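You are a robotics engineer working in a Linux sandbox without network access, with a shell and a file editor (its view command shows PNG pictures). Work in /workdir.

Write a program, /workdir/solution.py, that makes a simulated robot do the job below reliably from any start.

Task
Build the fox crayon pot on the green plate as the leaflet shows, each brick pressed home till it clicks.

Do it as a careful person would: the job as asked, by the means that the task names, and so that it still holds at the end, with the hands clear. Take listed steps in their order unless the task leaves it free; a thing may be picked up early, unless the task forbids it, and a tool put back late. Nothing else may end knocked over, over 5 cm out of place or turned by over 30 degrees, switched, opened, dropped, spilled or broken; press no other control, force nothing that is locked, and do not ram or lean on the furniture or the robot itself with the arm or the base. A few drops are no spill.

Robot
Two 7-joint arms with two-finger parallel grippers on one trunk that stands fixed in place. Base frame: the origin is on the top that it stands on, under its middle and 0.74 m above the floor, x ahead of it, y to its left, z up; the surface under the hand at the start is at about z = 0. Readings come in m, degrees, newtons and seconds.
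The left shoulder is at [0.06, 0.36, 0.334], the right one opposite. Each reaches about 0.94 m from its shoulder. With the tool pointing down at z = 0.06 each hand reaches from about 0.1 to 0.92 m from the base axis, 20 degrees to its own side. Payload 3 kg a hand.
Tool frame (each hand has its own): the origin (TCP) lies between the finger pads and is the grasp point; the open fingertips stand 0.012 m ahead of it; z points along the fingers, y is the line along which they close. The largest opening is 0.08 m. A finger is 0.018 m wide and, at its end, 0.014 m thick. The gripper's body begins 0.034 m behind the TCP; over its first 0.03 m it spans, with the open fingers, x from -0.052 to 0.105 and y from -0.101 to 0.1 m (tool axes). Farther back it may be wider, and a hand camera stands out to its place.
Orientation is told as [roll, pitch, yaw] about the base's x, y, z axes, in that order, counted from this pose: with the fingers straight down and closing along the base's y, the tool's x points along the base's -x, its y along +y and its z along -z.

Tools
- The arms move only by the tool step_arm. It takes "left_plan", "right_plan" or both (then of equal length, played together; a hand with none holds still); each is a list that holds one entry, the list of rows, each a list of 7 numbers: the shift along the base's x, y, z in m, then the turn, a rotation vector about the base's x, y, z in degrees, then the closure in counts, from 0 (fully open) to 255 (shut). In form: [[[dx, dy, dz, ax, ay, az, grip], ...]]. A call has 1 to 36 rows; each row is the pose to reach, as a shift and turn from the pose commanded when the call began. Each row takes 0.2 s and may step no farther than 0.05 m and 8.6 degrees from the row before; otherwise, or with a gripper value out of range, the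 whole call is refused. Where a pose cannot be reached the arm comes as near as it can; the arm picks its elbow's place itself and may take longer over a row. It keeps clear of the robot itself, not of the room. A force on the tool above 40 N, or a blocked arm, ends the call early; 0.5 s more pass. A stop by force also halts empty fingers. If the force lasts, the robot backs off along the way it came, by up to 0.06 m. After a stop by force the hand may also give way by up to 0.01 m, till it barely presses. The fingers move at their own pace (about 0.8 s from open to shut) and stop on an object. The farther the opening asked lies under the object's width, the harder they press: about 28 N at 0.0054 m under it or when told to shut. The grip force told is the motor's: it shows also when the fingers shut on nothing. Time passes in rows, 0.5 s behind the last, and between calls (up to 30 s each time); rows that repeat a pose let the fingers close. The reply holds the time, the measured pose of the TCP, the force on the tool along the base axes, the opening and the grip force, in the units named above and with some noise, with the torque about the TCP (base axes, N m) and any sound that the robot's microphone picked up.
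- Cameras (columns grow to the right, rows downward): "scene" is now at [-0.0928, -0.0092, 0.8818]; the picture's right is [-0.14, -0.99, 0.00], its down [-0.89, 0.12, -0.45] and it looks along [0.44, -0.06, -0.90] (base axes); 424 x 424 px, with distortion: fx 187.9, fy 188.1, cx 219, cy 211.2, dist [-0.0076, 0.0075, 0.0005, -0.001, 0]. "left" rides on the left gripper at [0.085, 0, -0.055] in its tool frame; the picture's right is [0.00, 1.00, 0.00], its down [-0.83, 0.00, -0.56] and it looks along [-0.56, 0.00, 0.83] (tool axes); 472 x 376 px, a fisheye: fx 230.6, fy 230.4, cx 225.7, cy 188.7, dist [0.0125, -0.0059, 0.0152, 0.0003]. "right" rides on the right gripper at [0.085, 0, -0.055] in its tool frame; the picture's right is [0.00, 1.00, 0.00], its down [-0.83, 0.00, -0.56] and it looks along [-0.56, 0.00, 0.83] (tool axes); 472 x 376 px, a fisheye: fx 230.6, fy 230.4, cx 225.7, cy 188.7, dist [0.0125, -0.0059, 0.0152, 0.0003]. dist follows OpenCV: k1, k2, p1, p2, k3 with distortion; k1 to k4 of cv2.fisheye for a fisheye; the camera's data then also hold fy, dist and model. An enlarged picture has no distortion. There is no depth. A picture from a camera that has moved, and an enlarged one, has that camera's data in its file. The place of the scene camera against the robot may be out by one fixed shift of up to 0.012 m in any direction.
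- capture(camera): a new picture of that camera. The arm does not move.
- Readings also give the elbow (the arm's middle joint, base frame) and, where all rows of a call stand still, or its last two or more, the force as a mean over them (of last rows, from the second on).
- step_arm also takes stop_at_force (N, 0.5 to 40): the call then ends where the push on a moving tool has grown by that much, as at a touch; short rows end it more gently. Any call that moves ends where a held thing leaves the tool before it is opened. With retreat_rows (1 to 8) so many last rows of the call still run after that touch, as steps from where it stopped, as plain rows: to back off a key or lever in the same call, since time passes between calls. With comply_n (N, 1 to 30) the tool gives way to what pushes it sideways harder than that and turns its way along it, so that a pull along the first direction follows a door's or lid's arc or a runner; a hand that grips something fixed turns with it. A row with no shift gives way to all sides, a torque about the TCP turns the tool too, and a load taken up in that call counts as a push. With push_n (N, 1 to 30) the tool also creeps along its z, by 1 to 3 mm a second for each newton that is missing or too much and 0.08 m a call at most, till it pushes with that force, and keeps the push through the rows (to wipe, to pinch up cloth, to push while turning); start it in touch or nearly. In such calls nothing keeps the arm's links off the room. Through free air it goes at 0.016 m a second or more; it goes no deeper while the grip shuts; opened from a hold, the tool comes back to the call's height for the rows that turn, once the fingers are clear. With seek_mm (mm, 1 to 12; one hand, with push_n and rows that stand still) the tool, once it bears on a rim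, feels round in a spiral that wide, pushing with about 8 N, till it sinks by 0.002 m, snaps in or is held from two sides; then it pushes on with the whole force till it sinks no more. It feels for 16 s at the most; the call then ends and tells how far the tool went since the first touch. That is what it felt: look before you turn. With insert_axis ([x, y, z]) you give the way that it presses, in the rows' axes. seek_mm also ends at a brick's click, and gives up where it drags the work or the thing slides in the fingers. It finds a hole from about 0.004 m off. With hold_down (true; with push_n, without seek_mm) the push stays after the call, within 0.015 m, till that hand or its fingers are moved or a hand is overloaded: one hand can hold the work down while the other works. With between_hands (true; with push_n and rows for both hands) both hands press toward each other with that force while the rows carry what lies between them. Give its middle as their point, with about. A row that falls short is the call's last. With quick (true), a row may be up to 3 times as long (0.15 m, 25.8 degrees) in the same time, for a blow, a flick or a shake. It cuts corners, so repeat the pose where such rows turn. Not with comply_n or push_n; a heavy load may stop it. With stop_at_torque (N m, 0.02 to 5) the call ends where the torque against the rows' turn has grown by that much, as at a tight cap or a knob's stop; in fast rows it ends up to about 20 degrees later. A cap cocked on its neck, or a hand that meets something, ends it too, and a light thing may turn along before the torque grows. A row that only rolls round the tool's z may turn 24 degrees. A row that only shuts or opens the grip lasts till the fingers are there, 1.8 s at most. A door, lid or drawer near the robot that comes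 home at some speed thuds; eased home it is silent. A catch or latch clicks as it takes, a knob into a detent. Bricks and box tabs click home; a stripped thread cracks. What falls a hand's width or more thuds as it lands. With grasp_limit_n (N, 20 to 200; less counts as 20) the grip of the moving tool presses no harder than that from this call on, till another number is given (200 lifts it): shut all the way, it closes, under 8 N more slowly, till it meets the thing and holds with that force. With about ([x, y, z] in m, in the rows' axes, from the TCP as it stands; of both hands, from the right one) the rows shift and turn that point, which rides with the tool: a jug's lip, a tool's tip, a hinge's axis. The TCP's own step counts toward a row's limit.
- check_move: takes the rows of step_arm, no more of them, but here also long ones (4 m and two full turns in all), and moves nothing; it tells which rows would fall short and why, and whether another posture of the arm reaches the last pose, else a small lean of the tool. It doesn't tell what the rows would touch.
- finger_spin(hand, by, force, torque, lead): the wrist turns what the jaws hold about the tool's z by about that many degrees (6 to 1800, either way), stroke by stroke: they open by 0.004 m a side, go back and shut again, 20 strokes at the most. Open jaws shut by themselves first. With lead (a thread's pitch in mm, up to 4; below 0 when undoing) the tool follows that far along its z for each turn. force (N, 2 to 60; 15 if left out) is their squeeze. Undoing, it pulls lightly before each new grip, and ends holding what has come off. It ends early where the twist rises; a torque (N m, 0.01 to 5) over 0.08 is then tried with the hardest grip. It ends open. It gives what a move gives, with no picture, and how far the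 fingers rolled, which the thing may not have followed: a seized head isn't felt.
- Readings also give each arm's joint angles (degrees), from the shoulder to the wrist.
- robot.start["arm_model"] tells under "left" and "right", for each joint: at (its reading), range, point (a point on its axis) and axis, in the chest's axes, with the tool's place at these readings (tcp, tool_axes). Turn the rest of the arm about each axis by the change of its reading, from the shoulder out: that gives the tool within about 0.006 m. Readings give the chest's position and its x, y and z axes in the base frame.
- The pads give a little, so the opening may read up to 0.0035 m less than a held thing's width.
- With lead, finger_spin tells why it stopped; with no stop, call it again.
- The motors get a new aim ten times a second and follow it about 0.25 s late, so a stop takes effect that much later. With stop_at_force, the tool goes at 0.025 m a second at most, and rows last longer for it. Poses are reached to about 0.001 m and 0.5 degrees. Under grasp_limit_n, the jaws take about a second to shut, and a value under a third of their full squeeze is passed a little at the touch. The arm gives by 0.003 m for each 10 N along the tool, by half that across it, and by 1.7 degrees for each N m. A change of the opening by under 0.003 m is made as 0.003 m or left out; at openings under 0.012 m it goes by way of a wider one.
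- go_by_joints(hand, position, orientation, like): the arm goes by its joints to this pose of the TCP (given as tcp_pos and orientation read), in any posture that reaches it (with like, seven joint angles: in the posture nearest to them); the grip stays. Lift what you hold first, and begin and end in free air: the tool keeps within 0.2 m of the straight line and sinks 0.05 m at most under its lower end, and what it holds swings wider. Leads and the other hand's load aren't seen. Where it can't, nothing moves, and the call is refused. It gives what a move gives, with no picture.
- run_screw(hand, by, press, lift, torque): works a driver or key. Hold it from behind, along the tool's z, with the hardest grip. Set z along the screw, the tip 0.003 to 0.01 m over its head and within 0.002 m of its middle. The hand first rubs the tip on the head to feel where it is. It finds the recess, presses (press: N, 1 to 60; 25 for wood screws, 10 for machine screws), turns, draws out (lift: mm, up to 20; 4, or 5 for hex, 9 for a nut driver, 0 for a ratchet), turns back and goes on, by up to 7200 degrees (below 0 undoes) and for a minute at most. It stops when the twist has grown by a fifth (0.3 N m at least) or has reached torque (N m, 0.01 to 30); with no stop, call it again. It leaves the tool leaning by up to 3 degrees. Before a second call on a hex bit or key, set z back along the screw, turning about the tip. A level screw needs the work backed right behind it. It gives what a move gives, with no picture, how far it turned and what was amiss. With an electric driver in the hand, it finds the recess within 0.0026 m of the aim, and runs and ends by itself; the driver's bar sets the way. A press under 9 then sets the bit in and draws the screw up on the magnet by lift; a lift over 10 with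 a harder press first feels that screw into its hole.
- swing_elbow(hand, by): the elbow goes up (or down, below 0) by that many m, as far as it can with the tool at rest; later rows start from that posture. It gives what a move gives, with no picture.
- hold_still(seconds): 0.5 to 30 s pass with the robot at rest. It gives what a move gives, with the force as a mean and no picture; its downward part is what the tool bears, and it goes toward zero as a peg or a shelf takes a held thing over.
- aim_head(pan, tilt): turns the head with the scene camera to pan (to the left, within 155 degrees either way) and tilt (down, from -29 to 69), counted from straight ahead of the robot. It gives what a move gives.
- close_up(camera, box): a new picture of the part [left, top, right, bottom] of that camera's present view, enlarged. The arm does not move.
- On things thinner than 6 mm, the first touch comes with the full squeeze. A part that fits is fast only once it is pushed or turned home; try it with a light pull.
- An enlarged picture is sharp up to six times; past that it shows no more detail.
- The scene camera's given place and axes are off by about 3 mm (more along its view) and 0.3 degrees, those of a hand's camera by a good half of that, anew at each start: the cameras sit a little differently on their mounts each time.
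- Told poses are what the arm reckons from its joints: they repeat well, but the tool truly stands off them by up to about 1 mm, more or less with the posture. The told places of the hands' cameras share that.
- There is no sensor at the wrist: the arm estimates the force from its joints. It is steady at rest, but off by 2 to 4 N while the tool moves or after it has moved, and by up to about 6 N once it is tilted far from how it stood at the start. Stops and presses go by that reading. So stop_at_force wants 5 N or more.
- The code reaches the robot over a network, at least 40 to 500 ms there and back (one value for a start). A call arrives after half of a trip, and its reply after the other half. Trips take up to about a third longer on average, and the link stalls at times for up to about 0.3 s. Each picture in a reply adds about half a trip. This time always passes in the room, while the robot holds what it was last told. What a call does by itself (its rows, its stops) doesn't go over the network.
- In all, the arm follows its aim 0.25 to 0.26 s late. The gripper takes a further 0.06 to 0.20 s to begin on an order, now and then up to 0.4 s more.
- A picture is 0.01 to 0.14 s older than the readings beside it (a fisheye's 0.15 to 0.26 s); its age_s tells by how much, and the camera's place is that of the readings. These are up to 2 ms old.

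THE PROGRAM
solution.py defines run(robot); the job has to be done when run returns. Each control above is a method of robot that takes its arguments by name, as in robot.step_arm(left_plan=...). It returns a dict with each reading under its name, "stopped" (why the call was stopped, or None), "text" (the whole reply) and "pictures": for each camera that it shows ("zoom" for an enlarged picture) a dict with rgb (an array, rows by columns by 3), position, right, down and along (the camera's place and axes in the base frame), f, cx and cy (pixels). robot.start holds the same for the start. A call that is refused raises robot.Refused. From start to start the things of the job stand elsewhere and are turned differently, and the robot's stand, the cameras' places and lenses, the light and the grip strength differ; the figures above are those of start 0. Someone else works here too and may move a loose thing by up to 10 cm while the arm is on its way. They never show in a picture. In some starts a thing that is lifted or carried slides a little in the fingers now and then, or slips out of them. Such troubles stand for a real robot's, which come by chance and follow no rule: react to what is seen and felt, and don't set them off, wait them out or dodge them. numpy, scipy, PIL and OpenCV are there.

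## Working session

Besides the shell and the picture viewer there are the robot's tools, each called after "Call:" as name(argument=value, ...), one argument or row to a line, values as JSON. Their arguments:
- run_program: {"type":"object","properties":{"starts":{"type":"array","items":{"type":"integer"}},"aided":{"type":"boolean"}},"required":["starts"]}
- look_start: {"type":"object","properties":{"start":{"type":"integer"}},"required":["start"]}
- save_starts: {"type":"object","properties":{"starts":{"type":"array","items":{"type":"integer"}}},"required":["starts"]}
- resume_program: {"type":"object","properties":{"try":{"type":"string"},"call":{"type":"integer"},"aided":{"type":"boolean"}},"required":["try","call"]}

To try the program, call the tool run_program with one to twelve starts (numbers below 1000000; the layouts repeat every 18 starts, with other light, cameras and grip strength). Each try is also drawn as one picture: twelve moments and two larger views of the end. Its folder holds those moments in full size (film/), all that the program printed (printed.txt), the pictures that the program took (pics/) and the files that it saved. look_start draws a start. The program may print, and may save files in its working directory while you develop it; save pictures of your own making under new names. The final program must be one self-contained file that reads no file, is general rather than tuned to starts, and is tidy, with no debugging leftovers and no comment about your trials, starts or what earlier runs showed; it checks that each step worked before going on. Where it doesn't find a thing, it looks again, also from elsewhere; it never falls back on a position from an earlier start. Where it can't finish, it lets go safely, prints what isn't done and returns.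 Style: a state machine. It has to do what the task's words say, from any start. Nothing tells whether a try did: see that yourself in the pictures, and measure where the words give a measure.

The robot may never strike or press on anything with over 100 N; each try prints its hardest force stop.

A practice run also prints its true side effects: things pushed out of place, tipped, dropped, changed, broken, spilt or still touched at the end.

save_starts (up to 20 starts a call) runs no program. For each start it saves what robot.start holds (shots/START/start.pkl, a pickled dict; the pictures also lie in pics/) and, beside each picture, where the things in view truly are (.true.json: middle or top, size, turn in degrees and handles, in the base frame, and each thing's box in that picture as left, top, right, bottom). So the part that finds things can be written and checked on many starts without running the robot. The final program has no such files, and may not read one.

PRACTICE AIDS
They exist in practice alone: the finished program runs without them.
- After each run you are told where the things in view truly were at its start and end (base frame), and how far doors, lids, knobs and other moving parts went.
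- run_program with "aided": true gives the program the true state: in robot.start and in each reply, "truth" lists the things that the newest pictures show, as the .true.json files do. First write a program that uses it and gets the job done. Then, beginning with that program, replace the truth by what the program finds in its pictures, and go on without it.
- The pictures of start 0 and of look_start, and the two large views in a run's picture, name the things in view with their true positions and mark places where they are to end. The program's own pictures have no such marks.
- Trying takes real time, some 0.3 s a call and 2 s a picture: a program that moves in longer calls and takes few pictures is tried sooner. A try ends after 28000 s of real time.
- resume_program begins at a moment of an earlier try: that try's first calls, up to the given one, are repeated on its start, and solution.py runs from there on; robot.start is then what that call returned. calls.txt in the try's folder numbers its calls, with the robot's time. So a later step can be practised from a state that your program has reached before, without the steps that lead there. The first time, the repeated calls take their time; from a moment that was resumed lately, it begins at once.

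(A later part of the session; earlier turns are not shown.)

```bash
cd /workdir/dev; sed -n 276,408p p6_job.py
```

```text
        self.held = None
        self.arm.move(moved(self.arm.aim, 0.03 * UP), pace=0.01)

    # ---- states: getting to know the table

    def start(self):
        for arm in self.arms:
            self.arm = arm
            arm.move(raised(arm.aim, 0.33))
            self.park()
        return self.find_plate_and_leaflet

    def find_plate_and_leaflet(self):
        scene = self.scene
        for y in (0.05, -0.1, 0.2):
            self.use(self.arms[int(y < 0)])
            self.go_high(tool_pose((0.38, y, 0.3), 0))
            roughs = find_plate(self.arm.look_at(np.array([0.34, y, 0]), 0.26))
            if roughs and self.find_work(self.arm.look_at(np.mean(roughs, 0)[:3, 3], 0.12)):
                break
        else:
            raise Trouble("the green plate was not found")
        scene.middle_y = scene.work[1, 3]
        for x in (0.38, 0.33, 0.43):
            self.go_high(tool_pose((x, scene.work[1, 3], 0.34), 0))
            view = self.arm.look_at(scene.work[:3, 3] + [0.14, 0, 0], 0.36)
            scene.leaflet = find_leaflet(view, scene.work)
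            if scene.leaflet:
                log("leaflet", ps(scene.leaflet.frame), scene.leaflet.half_width); save("leaflet", view, [], scene.leaflet.skin[:120])  #DBG
                return self.calibrate
        raise Trouble("the leaflet was not found")

    def calibrate(self):
        """Seen from different sides the plate must stay put and lie on the table: that tells how each camera sits."""
        scene = self.scene
        for arm in self.arms:
            self.use(arm)
            rates, places = [], []
            for yaw in (0, -150 * arm.sign):
                tool = tool_pose((*scene.work[:2, 3], 0.11), yaw) @ pose((-0.02, 0, 0))
                self.go_high(tool)
                view = arm.look_at(scene.work[:3, 3], 0.085)
                frame, score = locate_work(view, scene.shape, scene.work, 0.007, (-2, 0, 2), 0.85)
                log("calibrate", arm.side, ps(frame), score)  #DBG
                if score < 0.6:
                    self.attempt("looking at the plate", 4)
                    return self.find_plate_and_leaflet
                rates.append(np.c_[arm.pose[:3, :3], np.eye(3)[:, :2]])
                places.append(frame[:3, 3])
            solution = np.linalg.lstsq(np.vstack(rates), np.concatenate(places), rcond=None)[0]
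            if np.abs(solution[:3]).max() < 0.006:
                arm.mount_error += solution[:3]
                scene.work = pose((*solution[3:], 0), yaw_of(frame))
            log("mount", np.round(solution * 1000, 2))  #DBG
        return self.survey

    def survey(self):
        """Goes over the whole table for the loose bricks, from a little elsewhere each time."""
        scene = self.scene
        again = self.attempt("finding the brick", 3)
        suspects = []
        for side, (lean, rows) in product((-0.14, -0.42, 0.14, 0.42), ((35, [0.08]), (20, [0.2, 0.33, 0.46]))):
            y = scene.middle_y + side + (0, 0.07, -0.07)[again]
            self.use(self.arms[int(side < 0)])
            self.go_high(tool_pose((0.36, y, 0.3 - 0.03 * again), 0, lean))
            for x, shift in product(rows, (-0.07, 0.07)):
                centre = np.array([x, y + shift, BRICK_H])
                view = self.arm.look_at(centre, 0.118)
                self.note_bricks(view, centre, 0.078)
                if again and scene.lacks(scene.slot.colour, scene.slot.kind):
                    suspects += self.suspects(view, scene.slot.colour, scene.slot.kind, anyhow=False)
        log("survey", sorted(Counter(b.colour + b.kind for b in scene.bricks).items()))  #DBG
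        for b in scene.bricks: log("   ", b.colour, b.kind, ps(b.frame), "%.2f" % b.score, np.round(b.shares, 2).tolist())  #DBG
        if suspects and scene.lacks(scene.slot.colour, scene.slot.kind):
            self.lost = max((brick for brick, _ in suspects), key=lambda brick: brick.score)
            return self.seek
        return self.choose

    # ---- states: fetching a brick

    def next_brick(self):
        if self.scene.count == len(MODEL):
            return self.finish
        if not self.scene.order_step(self.arms):
            raise Trouble("the hand has no room to build where the plate stands")
        log("NEXT", self.scene.slot.name, "SWAPPED" * (self.scene.slot is not MODEL[self.scene.count]))  #DBG
        return self.choose

    def choose(self):
        """Picks the brick to fetch: one that can go straight on, else one to regrip elsewhere, else one in the way."""
        scene = self.scene
        astray = [brick for brick in scene.bricks if scene.over_plate(brick.middle, 0.02)]
        wanted = astray or [brick for brick in scene.bricks if scene.suits(brick)]
        if not wanted:
            return self.survey
        places = np.array([brick.middle for brick in wanted])
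        in_the_way = [brick for brick in scene.bricks if brick not in wanted
                      and np.linalg.norm(places - brick.middle, axis=1).min() < 0.11]

        def surcharge(arm, brick):
            from_wanted = np.linalg.norm(places - brick.middle, axis=1).min()
            return 0.5 * (arm is not self.arm) + 0.5 * (brick not in self.fresh) + 40 * from_wanted

        for bricks, builds in ((list(filter(scene.suits, wanted)), True), (wanted, False), (in_the_way, False)):
            plans = scene.plans(self.arms, bricks, builds, surcharge)
            for plan in islice((plan for plan in plans if not any(map(plan.is_like, self.barred))), 50):
                self.plan = plan
                if plan.brick not in self.fresh:
                    return self.inspect
                self.use(plan.arm)
                if scene.route(plan.arm, moved(plan.tool, APPROACH * UP), 0.1, plan.tool):
                    return self.grasp
                self.barred.append(plan)
        self.barred = []
        return self.survey

    def inspect(self):
        """Looks at the chosen brick and its neighbours, as they may have been moved."""
        self.attempt("looking at the brick", 30)
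        brick = self.plan.brick
        if all(arm.bearing(brick.middle)[0] >= 0.3 for arm in self.arms):
            self.use(self.plan.arm)
        view = self.look_down_on(brick.middle, 0.16, 0.115)
        if self.scene.plate_has_moved(view) and not self.tries[self.scene.count, "finding the plate"]:
            log("   PLATE MOVED"); save("green", view, [])  #DBG
            return self.look_for_work
        self.fresh += self.note_bricks(view, brick.middle, 0.075)
        if brick in self.scene.bricks:
            self.scene.bricks.remove(brick)
        self.lost = brick
        log("inspect", [(b.colour, b.kind, ps(b.frame), round(b.score, 2)) for b in self.fresh if overlap(b, brick)]); save("i%02d" % self.scene.count, view, [(b.shape, b.frame) for b in self.scene.bricks])  #DBG
        return self.choose if any(overlap(brick, other) for other in self.fresh) else self.seek
```

```bash
cd /workdir/dev; cat p5_plan.py
```

```text
# ---------------------------------------------------------------- planning holds

ENTERED = 0.003
APPROACH = 0.036
RELEASE_GAP = 0.0025


class Hold:
    """A way to hold a brick: the tool's pose in the brick's axes, and the width between the pads (less some play)."""

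    def __init__(self, tool, width, cost, builds, play=0.0):
        self.tool, self.width, self.cost, self.builds, self.play = tool, width, cost, builds, play


def tips_at(point, yaw, lean):
    """The tool's pose that has the fingertips reach down to a point."""
    return tool_pose(point + 0.009 * abs(np.sin(np.radians(lean))) * UP, yaw, lean) @ pose((0, 0, -FINGERTIP))


@cache
def upright_holds(kind):
    """The holds for a kind of brick. Those that only serve to move it about are not marked as building."""
    found = []
    leans = ((0, 0), (15, 1.5), (-15, 2.5), (25, 2), (-25, 5), (34, 3), (-32, 6), (43, 4))
    for yaw, (lean, lean_cost) in product(range(0, 360, 45 if kind == "round" else 90), leans):
        along = rotation([0, 0, yaw])[:, 0]
        lengthwise = yaw % 180 == 90
        width = 2 * SHAPES[kind].half[0 if lengthwise else 1]
        if kind == "slope":
            spots = [] if lengthwise else [np.array([x, 0, 0]) for x in (-0.005, -0.01)]
        else:
            offsets = {"round": (0.0045,), "square": (0.007,), "long": (0.007,) if lengthwise else (0.013, 0.022)}[kind]
            spots = [along * offset for offset in sorted([0, *offsets, *-np.array(offsets)])]
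        for spot in spots:
            cost = lean_cost + 100 * np.linalg.norm(spot) + (2 if width > 3 * PITCH else 0)
            found.append(Hold(tips_at(spot + (BRICK_H - 0.011) * UP, yaw, lean), width, cost, abs(lean) <= 15))
            found.append(Hold(tips_at(spot + (BRICK_H - 0.006) * UP, yaw, lean), width, cost + 2, False))
            if yaw % 90 and not lean:
                found.append(Hold(tips_at(spot + (BRICK_H - 0.0007) * UP, yaw, lean), width, cost + 2, True))
        on_studs = (BRICK_H + 0.0007) * UP
        if kind == "slope" and lengthwise:
            for offset in (0, -0.007, 0.007):
                on_lip = tips_at(along * offset + 0.0025 * UP, yaw, lean)
                found.append(Hold(on_lip, width, lean_cost + 4 + 100 * abs(offset), False))
            found.append(Hold(tips_at(on_studs - [PITCH / 2, 0, 0], yaw, lean), 2 * STUD_R, lean_cost + 8, False))
        if kind == "square" or kind == "long" and not lengthwise:
            found.append(Hold(tips_at(on_studs, yaw, lean), PITCH + 2 * STUD_R, lean_cost + 8, False))
    return found


@cache
def askew_holds(kind):
    """Last resorts for a brick at the foot of an arm, where the hand must lean far and cannot choose its heading."""
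    x, y = SHAPES[kind].half
    found = []
    for yaw, lean in product(range(0, 360, 15), (43, 55)):
        skew = 0.0 if kind == "round" else np.radians(abs(wrap(yaw, 90 if kind == "square" else 180)))
        if skew < np.radians(20 if kind == "slope" else 50):
            width = 2 * min(y * np.cos(skew) + x * np.sin(skew), y / np.cos(skew) + 0.009 * np.tan(skew))
            spot = SHAPES[kind].studs.mean(0) - 0.006 * UP
            found.append(Hold(tips_at(spot, yaw, lean), width, 12 + 4 * skew, False, play=width - 2 * y))
    return found


def way_down(shape, tool_in_brick, width):
    """(cost, tool's pose over the origin) for setting a held brick down as nearly upright as the hand allows."""
    held = np.linalg.inv(tool_in_brick)
    ways = []
    for tool in [tool_in_brick] + [tool_pose((0, 0, 0), 0, lean) for lean in range(-35, 56, 5)]:
        frame = tool @ held
        tool = moved(tool, (*-apply(frame, BRICK_H / 2 * UP)[:2], MAT_H + 0.001 - shape.lowest(frame)))
        drop = max(0.0, -headroom(tool, width + 0.012, MAT_H))
        if drop < 0.01:
            ways.append((tilt_of(frame) / 10 + 400 * drop, moved(tool, drop * UP)))
    return min(ways, key=lambda way: way[0])


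def pinches(brick):
    """(axis, width, point between the pads, cost), in the brick's axes, for each way to pinch it by two faces."""
    x, y = brick.shape.half
    found = [(UP, BRICK_H + STUD_H, np.array([-PITCH / 2 * (brick.kind == "slope"), 0, (BRICK_H + STUD_H) / 2]), 2)]
    if brick.kind == "round":
        level = unit(np.cross(brick.frame[2, :3], UP))
        return found + [(rotation(turn * UP) @ level, 2 * x, height * UP, 100 * abs(height - BRICK_H / 2))
                        for turn, height in product((0, 45, 90, 135), (0.004, BRICK_H / 2, BRICK_H - 0.004))]
    for side, along, height in product((0, 1), (0, -1, 1), (0.004, BRICK_H / 2, BRICK_H - 0.004)):
        axis, width = np.eye(3)[side], 2 * (x, y)[side]
        point = along * np.array([x - 0.006, y - 0.006, 0]) * (1 - axis) + height * UP
        rise = brick.frame[2, :3] @ (point - BRICK_H / 2 * UP)
        on_roof = brick.kind == "slope" and height > SLOPE_LIP and (side == 0 or point[0] > 0)
        if rise > -0.003 and not on_roof:
            cost = 100 * np.linalg.norm(point - BRICK_H / 2 * UP) + 1.5 * (brick.kind == "long" and side)
            found.append((axis, width, point, cost))
    return found


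def turning_holds(brick):
    """Holds for a fallen brick: the fingers close about level and lean about that line."""
    found = []
    for (axis, width, point, cost), sense in product(pinches(brick), (1, -1)):
        x, y, z = sense * brick.frame[:3, :3] @ axis
        yaw, incline = np.degrees([np.arctan2(-x, y), np.arcsin(np.clip(z, -1, 1))])
        rolls = (incline, incline - 15, incline + 15)
        for roll, lean, back in product(rolls, (-32, -25, -15, 0, 15, 25, 34, 43, 50), (4, 9, 13)):
            if abs(roll) < 30:
                turn = rotation(yaw * UP) @ rotation([roll, 0, 0]) @ rotation([0, lean, 0]) @ TOOL_DOWN
                tool = pose(point, turn=brick.frame[:3, :3].T @ turn) @ pose((0, 0, -back / 1000))
                found.append(Hold(tool, width, cost + 1 + abs(lean) / 25 + abs(roll - incline) / 5 + back / 8, False))
    return found


def holds(brick):
    tilt = tilt_of(brick.frame)
    upright = upright_holds(brick.kind) + askew_holds(brick.kind) if tilt < 35 else []
    return upright + (turning_holds(brick) if tilt > 16 else [])


def room(tool, closed, opened, points):
    """How far the nearest of the points is from the hand, whose parts count as reaching back without end."""
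    local = apply(np.linalg.inv(tool), points)
    local = local[(np.abs(local[:, :2]) < 0.125).all(1) & (local[:, 2] < 0.03)]
    least = 0.018
    for low, high in finger_boxes(closed, opened) + HAND_BODY + [HAND_CAMERA]:
        near = local[local[:, 2] < high[2] + least]
        sideways = np.maximum(low[:2] - near[:, :2], near[:, :2] - high[:2]).max(1)
        least = np.maximum(sideways, near[:, 2] - high[2]).min(initial=least)
    return least


def headroom(tool, opening, ground):
    """How far the hand could sink before the fingertips near the ground at the brick, or the rest of it the mats."""
    fingers = corners_of(finger_boxes(opening, opening))
    return min(apply(tool, fingers)[:, 2].min() - ground - 0.002, apply(tool, HAND_CORNERS)[:, 2].min() - MAT_H - 0.002)


def strain(arm, tool):
    """What a pose costs the arm: more towards the ends of its reach and its wrist's range, and endless past them."""
    stretch, winding = arm.stretch(tool), abs(arm.winding(tool))
    bases = arm.shoulder[:2] * [[1, 1], [1, -1]]
    hand_to_base = np.linalg.norm(apply(tool, HAND_CORNERS)[:, None, :2] - bases, axis=2).min()
    wrist_to_other = np.linalg.norm(arm.gap_to_other(tool))
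    if not 0.178 < stretch < 0.68 or winding > 145 or hand_to_base < 0.095 or wrist_to_other < 0.22:
        return np.inf
    return (60 * max(0.0, 0.225 - stretch) + 15 * max(0.0, stretch - 0.55) + 20 * max(0.0, 0.3 - wrist_to_other)
            + 120 * max(0.0, 0.125 - hand_to_base) + 4 * (hand_to_base < 0.107)
            + max(0.0, winding - 100) / 25 + winding / 400)


def side_step(slot, built):
    """The level shift (plate's axes) that keeps a brick clear of its neighbours on its way down."""
    shift = np.zeros(3)
    for other in built:
        between = slot.frame[:3, 3] - other.frame[:3, 3]
        sizes = sum(np.abs(each.frame[:2, :2]) @ SHAPES[each.kind].half for each in (slot, other))
        gaps = np.abs(between[:2]) - sizes
        if abs(between[2]) < 0.001 and gaps.max() < 0.002:
            shift[:2] += np.sign(between[:2]) * (gaps > -0.002)
    return 0.0013 * np.sign(shift)


class Plan:
    """Which arm takes which brick how, and whether it goes on to the model or is only set down elsewhere."""

    def __init__(self, arm, brick, hold, opening, builds):
        self.arm, self.brick, self.hold, self.opening, self.builds = arm, brick, hold, opening, builds

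    @property
    def tool(self):
        return self.brick.frame @ self.hold.tool

    def is_like(self, other):
        return (self.arm is other.arm and np.linalg.norm((self.tool - other.tool)[:3, 3]) < 0.009
                and np.linalg.norm(turn_between(self.tool, other.tool)) < 7)


class Scene:
    """What is known of the table: the work on the plate, the leaflet and the loose bricks."""

    def __init__(self):
        self.work = self.leaflet = None
        self.slots, self.count = list(MODEL), 0
        self.bricks = []
        self.flat_spots = []
        self.middle_y = None

    @property
    def slot(self):
        return self.slots[self.count]

    @property
    def built(self):
        return tuple(self.slots[:self.count])

    @property
    def shape(self):
        return work_shape(self.built)

    @property
    def top(self):
        return self.shape.studs[:, 2].max() + STUD_H

    def left_to_do(self):
        if self.count == len(MODEL):
            return "the last look, and taking the hands clear"
        return f"{self.slot.name}, and the {len(MODEL) - self.count - 1} bricks after it"

    def suits(self, brick):
        return (brick.colour, brick.kind) == (self.slot.colour, self.slot.kind)

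    def lacks(self, colour, kind):
        """Whether fewer such bricks are known than the rest of the model takes."""
        have, need = (sum((each.colour, each.kind) == (colour, kind) for each in things)
                      for things in (self.bricks, self.slots[self.count:]))
        return have < need

    def on_table(self, places):
        """Which places lie on the part of the table where a brick can be."""
        x, y = places[:, 0], places[:, 1]
        return (x > 0.02) & (x < 0.72) & (np.abs(y - self.middle_y) < 0.72) & ~self.leaflet.covers(places)

    def all_bricks(self):
        """(shape, pose) of each brick, built in or loose."""
        return ([(SHAPES[slot.kind], self.work @ slot.frame) for slot in self.built]
                + [(brick.shape, brick.frame) for brick in self.bricks])

    def over_plate(self, places, margin):
        return np.abs(apply(np.linalg.inv(self.work), places)[..., :2]).max(-1) < 4 * PITCH + margin

    def plate_has_moved(self, view):
        """Whether the picture shows much green where the plate is not thought to be."""
        return sum((self.on_table(patch) & ~self.over_plate(patch, 0.012)).sum() for patch in green_patches(view)) > 150

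    def put_work(self, frame):
        """Takes the work to stand elsewhere, and forgets the bricks in it that passed for loose ones."""
        self.work = frame
        solids = self.shape.solids_at(frame)
        self.bricks = [brick for brick in self.bricks if not inside_solids(brick.middle[None], solids)[0]]

    def things(self, place, reach):
        """(shape, pose) of the work and the loose bricks that lie within reach of a place."""
        things = [(self.shape, self.work)] if self.over_plate(place, reach) else []
        return things + [(brick.shape, brick.frame) for brick in self.bricks
                         if np.linalg.norm(brick.middle - place) < reach + 0.03]

    def obstacles(self, place, without=()):
        """Points on everything within a hand's breadth of the place."""
        points = np.vstack([apply(self.work, self.shape.skin), self.leaflet.skin]
                           + [apply(brick.frame, brick.shape.skin) for brick in self.bricks if brick not in without])
        return points[np.linalg.norm(points[:, :2] - place[:2], axis=1) < 0.2]

    def aloft(self, arm, tool, height):
        """The nearest pose at this height in which the hand can turn freely."""
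        tool = arm.clear_of_other(arm.unfolded(raised(tool, height)))
        return self.leaflet.backed_off(tool) if self.leaflet else tool

    def climb(self, arm, tool, height):
        """Poses that lead from a pose, straight up at first, to this height."""
        high = self.aloft(arm, tool, height)
        straight = np.linalg.norm(high[:2, 3] - tool[:2, 3]) < 0.001
        return [high] if straight else [raised(tool, min(height, 0.062)), high]

    def route(self, arm, target, height, *beyond):
        """Poses up, across at this height and down to the target; None unless the hand can go there and beyond."""
        for detour in ([], [tool_pose((0.38, 0.15 * arm.sign, max(height, 0.14)), 0)]):
            poses = self.climb(arm, arm.aim, height) + detour + self.climb(arm, target, height)[::-1] + [target]
            if arm.reaches(*poses, *beyond):
                return poses
        return None

    def wrist_is_clear(self, arm, tool):
        """Whether the wrist, which a leaning hand brings low, keeps off the table, the work and the leaflet."""
        if tool[2, 2] < -0.94:
            return True
        joints = np.array([apply(tool, (0, 0, -0.16)), apply(tool, (0, 0, -0.24)), arm.wrist(tool)])
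        points = np.vstack([apply(self.work, self.shape.studs), self.leaflet.skin[::3]])
        return joints[:, 2].min() > 0.1 and np.linalg.norm(joints[:, None] - points, axis=2).min() > 0.075

    def pick_opening(self, brick, hold, points):
        """The widest opening that has room on the way down to the brick, with what its narrowness costs, or None."""
        tool = brick.frame @ hold.tool
        ground = min(brick.shape.lowest(brick.frame), MAT_H + 0.002)
        lifts = (0,) if tool[2, 2] < -0.995 else (0, 0.012, 0.024)
        widest = None
        for gap, least, cost in ((0.003, 0.0015, 2.5), (0.0045, 0.003, 1), (0.006, 0.004, 0.4), (0.008, 0.005, 0)):
            opening = min(hold.width + 2 * gap, FULL_OPENING)
            cramped = (room(moved(tool, lift * UP), hold.width, opening, points) < least for lift in lifts)
            if headroom(tool, opening, ground) < 0 or any(cramped):
                break
            widest = opening, cost
        return widest

    def seating(self, arm, tool_in_brick, width, least, without=(), seats=()):
        """(cost, seat, whether the hand has room to press) for the best of these seats, or of all; else None."""
        points = self.obstacles(apply(self.work, self.slot.frame[:3, 3]), without)
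        ways = []
        for seat in seats or self.slot.seats:
            tool = self.work @ seat @ tool_in_brick
            cost = strain(arm, tool)
            for lift, extra in ((0.0, 0), (ENTERED - 0.0005, 4)):
                if cost < np.inf and room(moved(tool, lift * UP), width, width + 2 * RELEASE_GAP, points) > least:
                    ways.append((cost + extra, seat, lift == 0))
                    break
        return min(ways, key=lambda way: way[0], default=None)

    def has_room_for(self, arms, slots, creep):
        """Whether a hand could fill these slots in turn, even with the plate so much nearer to the leaflet."""
        ahead = copy(self)
        ahead.work, ahead.slots = moved(self.work, creep * self.leaflet.frame[:3, 0]), self.built + slots
        for slot in slots:
            if not any(hold.builds and ahead.seating(arm, hold.tool, hold.width, 0.0013, self.bricks)
                       for hold, arm in product(upright_holds(slot.kind), arms)):
                return False
            ahead.count += 1
        return True

    def order_step(self, arms):
        """Orders what is left of the leaflet's present step so that the hand has room; False if no order does."""
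        step = [slot for slot in self.slots[self.count:] if slot.step == self.slot.step]
        for creep, order in product((0.012, 0.004, 0), permutations(step)):
            if self.has_room_for(arms, order, creep):
                self.slots[self.count:self.count + len(step)] = order
                return True
        return False

    def tamping_poses(self, arm, slot):
        """Tool poses that have the shut fingertips on the free studs of a built brick, the handiest first."""
        studs = SHAPES[slot.kind].studs
        studs = studs[~inside_solids(apply(slot.frame, studs + 0.002 * UP), self.shape.solids)]
        if len(studs) == 0:
            return []
        spot = apply(self.work @ slot.frame, studs.mean(0) + (STUD_H + FINGERTIP) * UP)
        tools = [tool_pose(spot, yaw_of(self.work) + turn) for turn in (0, 90, 180, 270)]
        tools = [tool for tool in tools if room(moved(tool, 0.003 * UP), 0, 0, self.obstacles(spot)) > 0.0025]
        return sorted((tool for tool in tools if strain(arm, tool) < np.inf), key=lambda tool: strain(arm, tool))

    def plans(self, arms, bricks, builds, surcharge):
        """Plans with room for the hand, the cheapest first."""
        queue, seatings = [], {}
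        offered = {brick: [hold for hold in holds(brick) if hold.builds or not builds] for brick in bricks}
        for brick, arm in product(bricks, arms):
            extra = surcharge(arm, brick) + 3 * np.linalg.norm(brick.middle - self.work[:3, 3])
            for hold in offered[brick]:
                cost = hold.cost + extra + strain(arm, brick.frame @ hold.tool)
                if cost < np.inf and self.wrist_is_clear(arm, brick.frame @ hold.tool):
                    queue.append((cost, arm, brick, hold))
        points = {brick: self.obstacles(brick.middle, [brick]) for brick in bricks}
        ready = []
        for cost, arm, brick, hold in sorted(queue, key=lambda entry: entry[0]):
            while ready and ready[0][0] <= cost:
                yield ready.pop(0)[1]
            if builds and (arm, hold) not in seatings:
                seatings[arm, hold] = self.seating(arm, hold.tool, hold.width, 0.0013, bricks)
            opening = (not builds or seatings[arm, hold]) and self.pick_opening(brick, hold, points[brick])
            if opening:
                onward = seatings[arm, hold] if builds else way_down(brick.shape, hold.tool, hold.width)
                ready.append((cost + opening[1] + onward[0], Plan(arm, brick, hold, opening[0], builds)))
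                ready.sort(key=lambda entry: entry[0])
        yield from (plan for _, plan in ready)

    def can_build_from(self, arms, brick, frame):
        """Whether the brick could with ease go straight on to the model if it lay in this pose."""
        plans = self.plans(arms, [Brick(brick.kind, frame, brick.score, brick.shares)], True, lambda *_: 0)
        return any(strain(plan.arm, plan.tool) < 1.5 for plan in islice(plans, 3))

    def free_spots(self, arm, brick, tool_in_brick, width):
        """Tool poses that set the held brick down in the open, the best first."""
        others = [other.middle for other in self.bricks if other is not brick]
        grid = [np.array([x, y, MAT_H]) for x in np.arange(0.16, 0.45, 0.02) for y in np.arange(-0.45, 0.46, 0.02)]
        lowered = way_down(brick.shape, tool_in_brick, width)[1]
        ranked = []
        for index, place in enumerate(self.flat_spots + grid):
            from_work = place[:2] - self.work[:2, 3]
            nearest = np.linalg.norm(np.array(others + [[9, 9, 9]])[:, :2] - place[:2], axis=1).min()
            reach, heading = arm.bearing(place)
            if (nearest < 0.07 or np.linalg.norm(from_work) < 0.125 or not 0.31 < reach < 0.68
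                    or self.leaflet.covers(place + [0.09, 0, 0])):
                continue
            flat = index < len(self.flat_spots) or abs(from_work[1]) < 0.045
            cost = (2 * (not flat) + 40 * max(0.0, 0.11 - nearest) + 30 * max(0.0, 0.18 - np.linalg.norm(from_work))
                    + 6 * np.linalg.norm(place - arm.aim[:3, 3]) + 3 * (np.linalg.norm(place - brick.middle) < 0.04))
            ranked.append((cost, place, heading))
        for _, place, heading in sorted(ranked, key=lambda entry: entry[0])[:40]:
            points = self.obstacles(place, [brick])
            for turn in (45, 0, 90, -45, -75, 120):
                tool = pose(place * [1, 1, 0], heading + arm.sign * (turn - 45) - tool_yaw(lowered)) @ lowered
                if (strain(arm, tool) < 2 and self.wrist_is_clear(arm, tool)
                        and room(tool, width, width + 0.012, points) > 0.004):
                    yield tool
```

```bash
cd /workdir/runs; for s in 82 71; do echo "=== $s"; grep -v '^   *step\|^step' 047_start$s/log.txt | tail -45 | cut -c1-220; done
```

```text
=== 82
   check right (217.09 -48.50 27.23) y-27.27 t(46.73 -22.04) 7 right hand would fall short: row 1, 2, 3, 4, 5, 6, 7 (row 1: joint 3, 5 at its end (1 is at the shoulder); short by 0.082 m and 17.0 degrees; another posture
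   check right (216.73 -50.16 27.23) y2.73 t(54.91 2.24) 7 right hand would fall short: row 1, 2, 3, 4, 5, 6, 7 (row 1: joint 3, 5 at its end (1 is at the shoulder); short by 0.006 m and 14.0 degrees; another posture of 
   check right (216.73 -50.16 27.23) y2.73 t(54.91 2.24) 8 right hand would fall short: row 1, 2, 3, 4, 5, 6, 7, 8 (row 1: joint 3, 5 at its end (1 is at the shoulder); short by 0.082 m and 17.0 degrees; another posture 
   check right (216.99 11.30 27.23) y-23.36 t(48.77 -18.95) 6 right hand would fall short: row 1, 2, 3, 4, 5, 6 (row 1: joint 3, 5 at its end (1 is at the shoulder); short by 0.014 m and 20.0 degrees; another posture of 
   check right (216.99 11.30 27.23) y-23.36 t(48.77 -18.95) 7 right hand would fall short: row 1, 2, 3, 4, 5, 6, 7 (row 1: joint 3, 5 at its end (1 is at the shoulder); short by 0.082 m and 17.0 degrees; another posture 
   check right (216.75 9.62 27.23) y6.64 t(54.45 5.44) 7 right hand would fall short: row 1, 2, 3, 4, 5, 6, 7 (row 1: joint 3, 5 at its end (1 is at the shoulder); short by 0.01 m and 16.0 degrees; no clear posture reach
   check right (216.75 9.62 27.23) y6.64 t(54.45 5.44) 8 right hand would fall short: row 1, 2, 3, 4, 5, 6, 7, 8 (row 1: joint 3, 5 at its end (1 is at the shoulder); short by 0.082 m and 17.0 degrees; no clear posture r
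   check right (217.05 -28.57 27.23) y-25.84 t(47.50 -20.92) 6 right hand would fall short: row 1, 2, 3, 4, 5, 6 (row 1: joint 3, 5 at its end (1 is at the shoulder); short by 0.014 m and 20.0 degrees; another posture of
   check right (217.05 -28.57 27.23) y-25.84 t(47.50 -20.92) 7 right hand would fall short: row 1, 2, 3, 4, 5, 6, 7 (row 1: joint 3, 5 at its end (1 is at the shoulder); short by 0.082 m and 17.0 degrees; another posture
   check right (216.73 -30.24 27.23) y4.16 t(54.78 3.41) 7 right hand would fall short: row 1, 2, 3, 4, 5, 6, 7 (row 1: joint 3, 5 at its end (1 is at the shoulder); short by 0.007 m and 14.0 degrees; no clear posture re
   check right (216.73 -30.24 27.23) y4.16 t(54.78 3.41) 8 right hand would fall short: row 1, 2, 3, 4, 5, 6, 7, 8 (row 1: joint 3, 5 at its end (1 is at the shoulder); short by 0.082 m and 17.0 degrees; no clear posture
   check right (217.02 -8.64 27.23) y-24.54 t(48.17 -19.89) 6 right hand would fall short: row 1, 2, 3, 4, 5, 6 (row 1: joint 3, 5 at its end (1 is at the shoulder); short by 0.014 m and 20.0 degrees; another posture of 
   check right (217.02 -8.64 27.23) y-24.54 t(48.17 -19.89) 7 right hand would fall short: row 1, 2, 3, 4, 5, 6, 7 (row 1: joint 3, 5 at its end (1 is at the shoulder); short by 0.082 m and 17.0 degrees; another posture 
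   check right (216.74 -10.31 27.23) y5.46 t(54.63 4.47) 7 right hand would fall short: row 1, 2, 3, 4, 5, 6, 7 (row 1: joint 3, 5 at its end (1 is at the shoulder); short by 0.009 m and 15.0 degrees; no clear posture re
   check right (216.74 -10.31 27.23) y5.46 t(54.63 4.47) 8 right hand would fall short: row 1, 2, 3, 4, 5, 6, 7, 8 (row 1: joint 3, 5 at its end (1 is at the shoulder); short by 0.082 m and 17.0 degrees; no clear posture
   check right (178.74 -66.97 27.23) y-67.45 t(18.31 -49.16) 5 right hand would fall short: row 1, 2, 3, 4, 5 (row 1: joint 3, 5, 6 at its end (1 is at the shoulder); short by 0.024 m and 24.0 degrees; another posture of
   check right (178.74 -66.97 27.23) y-67.45 t(18.31 -49.16) 6 right hand would fall short: row 1, 2, 3, 4, 5, 6 (row 1: joint 3, 5 at its end (1 is at the shoulder); short by 0.082 m and 17.0 degrees; another posture of
   check right (176.97 -68.75 27.23) y-22.45 t(49.21 -18.23) 6 right hand would fall short: row 1, 2, 3, 4, 5, 6 (row 1: joint 3, 5 at its end (1 is at the shoulder); short by 0.018 m and 20.0 degrees; no clear posture r
   check right (176.97 -68.75 27.23) y-22.45 t(49.21 -18.23) 7 right hand would fall short: row 1, 2, 3, 4, 5, 6, 7 (row 1: joint 3, 5 at its end (1 is at the shoulder); short by 0.082 m and 17.0 degrees; no clear postur
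   check right (176.75 -70.43 27.23) y7.55 t(54.30 6.18) 7 right hand would fall short: row 1, 2, 3, 4, 5, 6, 7 (row 1: joint 3, 5 at its end (1 is at the shoulder); short by 0.008 m and 15.0 degrees; another posture of 
   check right (176.75 -70.43 27.23) y7.55 t(54.30 6.18) 8 right hand would fall short: row 1, 2, 3, 4, 5, 6, 7, 8 (row 1: joint 3, 5 at its end (1 is at the shoulder); short by 0.082 m and 17.0 degrees; another posture 
   check right (183.25 -70.42 27.23) y172.55 t(-54.32 6.09) 4 right hand would fall short: row 1, 2, 3, 4 (row 1: joint 3, 5, 6 at its end (1 is at the shoulder); short by 0.049 m and 30.0 degrees; another posture of the
   check right (183.25 -70.42 27.23) y172.55 t(-54.32 6.09) 5 right hand would fall short: row 1, 2, 3, 4, 5 (row 1: joint 3, 5 at its end (1 is at the shoulder); short by 0.082 m and 17.0 degrees; another posture of the
   check right (180.96 33.13 27.23) y-107.08 t(-13.92 -51.54) 5 right hand would fall short: row 1, 2, 3, 4, 5 (row 1: joint 3, 5, 6 at its end (1 is at the shoulder); short by 0.024 m and 19.0 degrees; another posture o
   check right (180.96 33.13 27.23) y-107.08 t(-13.92 -51.54) 6 right hand would fall short: row 1, 2, 3, 4, 5, 6 (row 1: joint 3, 5 at its end (1 is at the shoulder); short by 0.082 m and 17.0 degrees; another posture o
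   check right (176.87 30.96 27.23) y-17.08 t(51.54 -13.92) 6 right hand would fall short: row 1, 2, 3, 4, 5, 6 (row 1: joint 3, 5 at its end (1 is at the shoulder); short by 0.018 m and 21.0 degrees; no clear posture re
   check right (176.87 30.96 27.23) y-17.08 t(51.54 -13.92) 7 right hand would fall short: row 1, 2, 3, 4, 5, 6, 7 (row 1: joint 3, 5 at its end (1 is at the shoulder); short by 0.082 m and 17.0 degrees; no clear posture
   check right (176.81 29.27 27.23) y12.92 t(52.98 10.56) 7 right hand would fall short: row 1, 2, 3, 4, 5, 6, 7 (row 1: joint 3, 5 at its end (1 is at the shoulder); short by 0.011 m and 15.0 degrees; no clear posture r
   check right (176.81 29.27 27.23) y12.92 t(52.98 10.56) 8 right hand would fall short: row 1, 2, 3, 4, 5, 6, 7, 8 (row 1: joint 3, 5 at its end (1 is at the shoulder); short by 0.082 m and 17.0 degrees; no clear postur
   check right (176.85 50.92 27.23) y-16.29 t(51.84 -13.28) 6 right hand would fall short: row 1, 2, 3, 4, 5, 6 (row 1: joint 3, 5 at its end (1 is at the shoulder); short by 0.019 m and 21.0 degrees; no clear posture re
   check right (176.85 50.92 27.23) y-16.29 t(51.84 -13.28) 7 right hand would fall short: row 1, 2, 3, 4, 5, 6, 7 (row 1: joint 3, 5 at its end (1 is at the shoulder); short by 0.082 m and 17.0 degrees; no clear posture
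   check right (176.82 49.22 27.23) y13.71 t(52.73 11.20) 7 right hand would fall short: row 1, 2, 3, 4, 5, 6, 7 (row 1: joint 3, 5 at its end (1 is at the shoulder); short by 0.013 m and 16.0 degrees; no clear posture r
   check right (176.82 49.22 27.23) y13.71 t(52.73 11.20) 8 right hand would fall short: row 1, 2, 3, 4, 5, 6, 7, 8 (row 1: joint 3, 5 at its end (1 is at the shoulder); short by 0.082 m and 17.0 degrees; no clear postur
   check right (196.88 71.01 27.23) y-18.01 t(51.17 -14.67) 6 right hand would fall short: row 1, 2, 3, 4, 5, 6 (row 1: joint 3, 5 at its end (1 is at the shoulder); short by 0.018 m and 21.0 degrees; no clear posture re
   check right (196.88 71.01 27.23) y-18.01 t(51.17 -14.67) 7 right hand would fall short: row 1, 2, 3, 4, 5, 6, 7 (row 1: joint 3, 5 at its end (1 is at the shoulder); short by 0.082 m and 17.0 degrees; no clear posture
   check right (196.79 69.32 27.23) y11.99 t(53.25 9.80) 7 right hand would fall short: row 1, 2, 3, 4, 5, 6, 7 (row 1: joint 3, 5 at its end (1 is at the shoulder); short by 0.014 m and 16.0 degrees; no clear posture re
   check right (196.79 69.32 27.23) y11.99 t(53.25 9.80) 8 right hand would fall short: row 1, 2, 3, 4, 5, 6, 7, 8 (row 1: joint 3, 5 at its end (1 is at the shoulder); short by 0.082 m and 17.0 degrees; no clear posture
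   check right (156.83 30.81 27.23) y-14.35 t(52.52 -11.72) 6 right hand would fall short: row 1, 2, 3, 4, 5, 6 (row 1: joint 3, 5 at its end (1 is at the shoulder); short by 0.02 m and 21.0 degrees; no clear posture rea
   check right (156.83 30.81 27.23) y-14.35 t(52.52 -11.72) 7 right hand would fall short: row 1, 2, 3, 4, 5, 6, 7 (row 1: joint 3, 5 at its end (1 is at the shoulder); short by 0.082 m and 17.0 degrees; no clear posture
   check right (156.84 29.12 27.23) y15.65 t(52.07 12.76) 7 right hand would fall short: row 1, 2, 3, 4, 5, 6, 7 (row 1: joint 3, 5 at its end (1 is at the shoulder); short by 0.013 m and 16.0 degrees; no clear posture r
   check right (156.84 29.12 27.23) y15.65 t(52.07 12.76) 8 right hand would fall short: row 1, 2, 3, 4, 5, 6, 7, 8 (row 1: joint 3, 5 at its end (1 is at the shoulder); short by 0.082 m and 17.0 degrees; no clear postur
   check right (182.85 71.61 27.23) y-150.57 t(-45.51 -23.74) 4 right hand would fall short: row 1, 2, 3, 4 (row 1: joint 3, 5, 6 at its end (1 is at the shoulder); short by 0.066 m and 30.0 degrees; another posture of t
   check right (182.85 71.61 27.23) y-150.57 t(-45.51 -23.74) 5 right hand would fall short: row 1, 2, 3, 4, 5 (row 1: joint 3, 5 at its end (1 is at the shoulder); short by 0.082 m and 17.0 degrees; another posture of t
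       1969.5 right [0.2969, -0.0469, 0.0593] miss 0.0 F [-1.2, 1.9, 0.5] w 0.0314  stopped in row 16 (right hand): the force on the tool changed by as much as was asked; the commanded pose now lies on the row's line, as
   joints right [1.5, -54.4, 66.5, 162.0, 54.0, 38.1, 6.0] -> [-31.4, -33.8, 0.8, 141.0, 0.3, 72.8, -31.0] 3.4s
=== 71
> inspect 1297s
inspect [('orange', 'long', '(338.89 -108.22 5.25) y41.64 t(-0.71 0.49)', np.float64(0.92))]
> choose 1301s
> grasp 1303s
grasp right MOVES orange long hold (0.00 0.00 20.20) y0.00 t(0.00 0.00) w 31.7 open 47.7 stretch 0.305 wind -45
   close (339.27 -107.64 5.56) y41.72 t(-0.22 -0.05) 0.94 [0.4 0.6 0.3]
> set_down 1308s
set_down (229.55 -61.63 7.00) y60.40 t(0.00 0.00)
> choose 1370s
> inspect 1372s
   joints right [31.9, -9.6, 29.9, 157.3, 8.5, 35.2, -6.2] -> [58.3, -8.5, 2.1, 157.5, 0.6, 34.7, -0.4] 1.7s
inspect [('orange', 'long', '(229.74 -61.75 5.47) y60.22 t(-0.10 -0.02)', np.float64(0.92))]
> choose 1378s
> grasp 1381s
grasp right MOVES orange long hold (0.00 0.00 20.20) y0.00 t(0.00 0.00) w 31.7 open 47.7 stretch 0.274 wind -45
   close (230.23 -61.34 5.56) y60.18 t(-0.17 -0.10) 0.94 [0.5 0.4 0.1]
> set_down 1387s
set_down (339.27 -107.64 7.00) y42.11 t(0.00 0.00)
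> choose 1433s
> inspect 1435s
inspect [('orange', 'long', '(338.26 -107.80 5.22) y42.03 t(-0.50 0.47)', np.float64(0.92))]
> choose 1438s
> grasp 1440s
grasp right MOVES orange long hold (0.00 0.00 20.20) y0.00 t(0.00 0.00) w 31.7 open 47.7 stretch 0.305 wind -45
   close (338.45 -107.10 5.72) y42.10 t(-0.21 -0.06) 0.94 [0.2 0.7 0.5]
> set_down 1445s
set_down (230.23 -61.34 7.00) y60.33 t(0.00 0.00)
> choose 1493s
> inspect 1495s
inspect [('orange', 'long', '(230.35 -60.85 4.34) y60.15 t(-1.26 -0.64)', np.float64(0.86))]
> choose 1499s
> grasp 1501s
ERROR Traceback (most recent call last):
  File "solution.py", line 2152, in run
    state, errors = state(), 0
                    ~~~~~^^
  File "solution.py", line 1891, in grasp
    self.attempt("gripping the brick", 14)
    ~~~~~~~~~~~~^^^^^^^^^^^^^^^^^^^^^^^^^^
  File "solution.py", line 1488, in attempt
    raise Trouble(f"{what} did not work in {most} tries")
<run_path>.Trouble: gripping the brick did not work in 14 tries

> give_up 1501s
   joints right [61.8, -22.4, -1.6, 152.7, -0.5, 53.0, 0.5] -> [1.5, -44.2, -0.1, 147.9, 0.0, 76.1, 1.4] 2.5s
```

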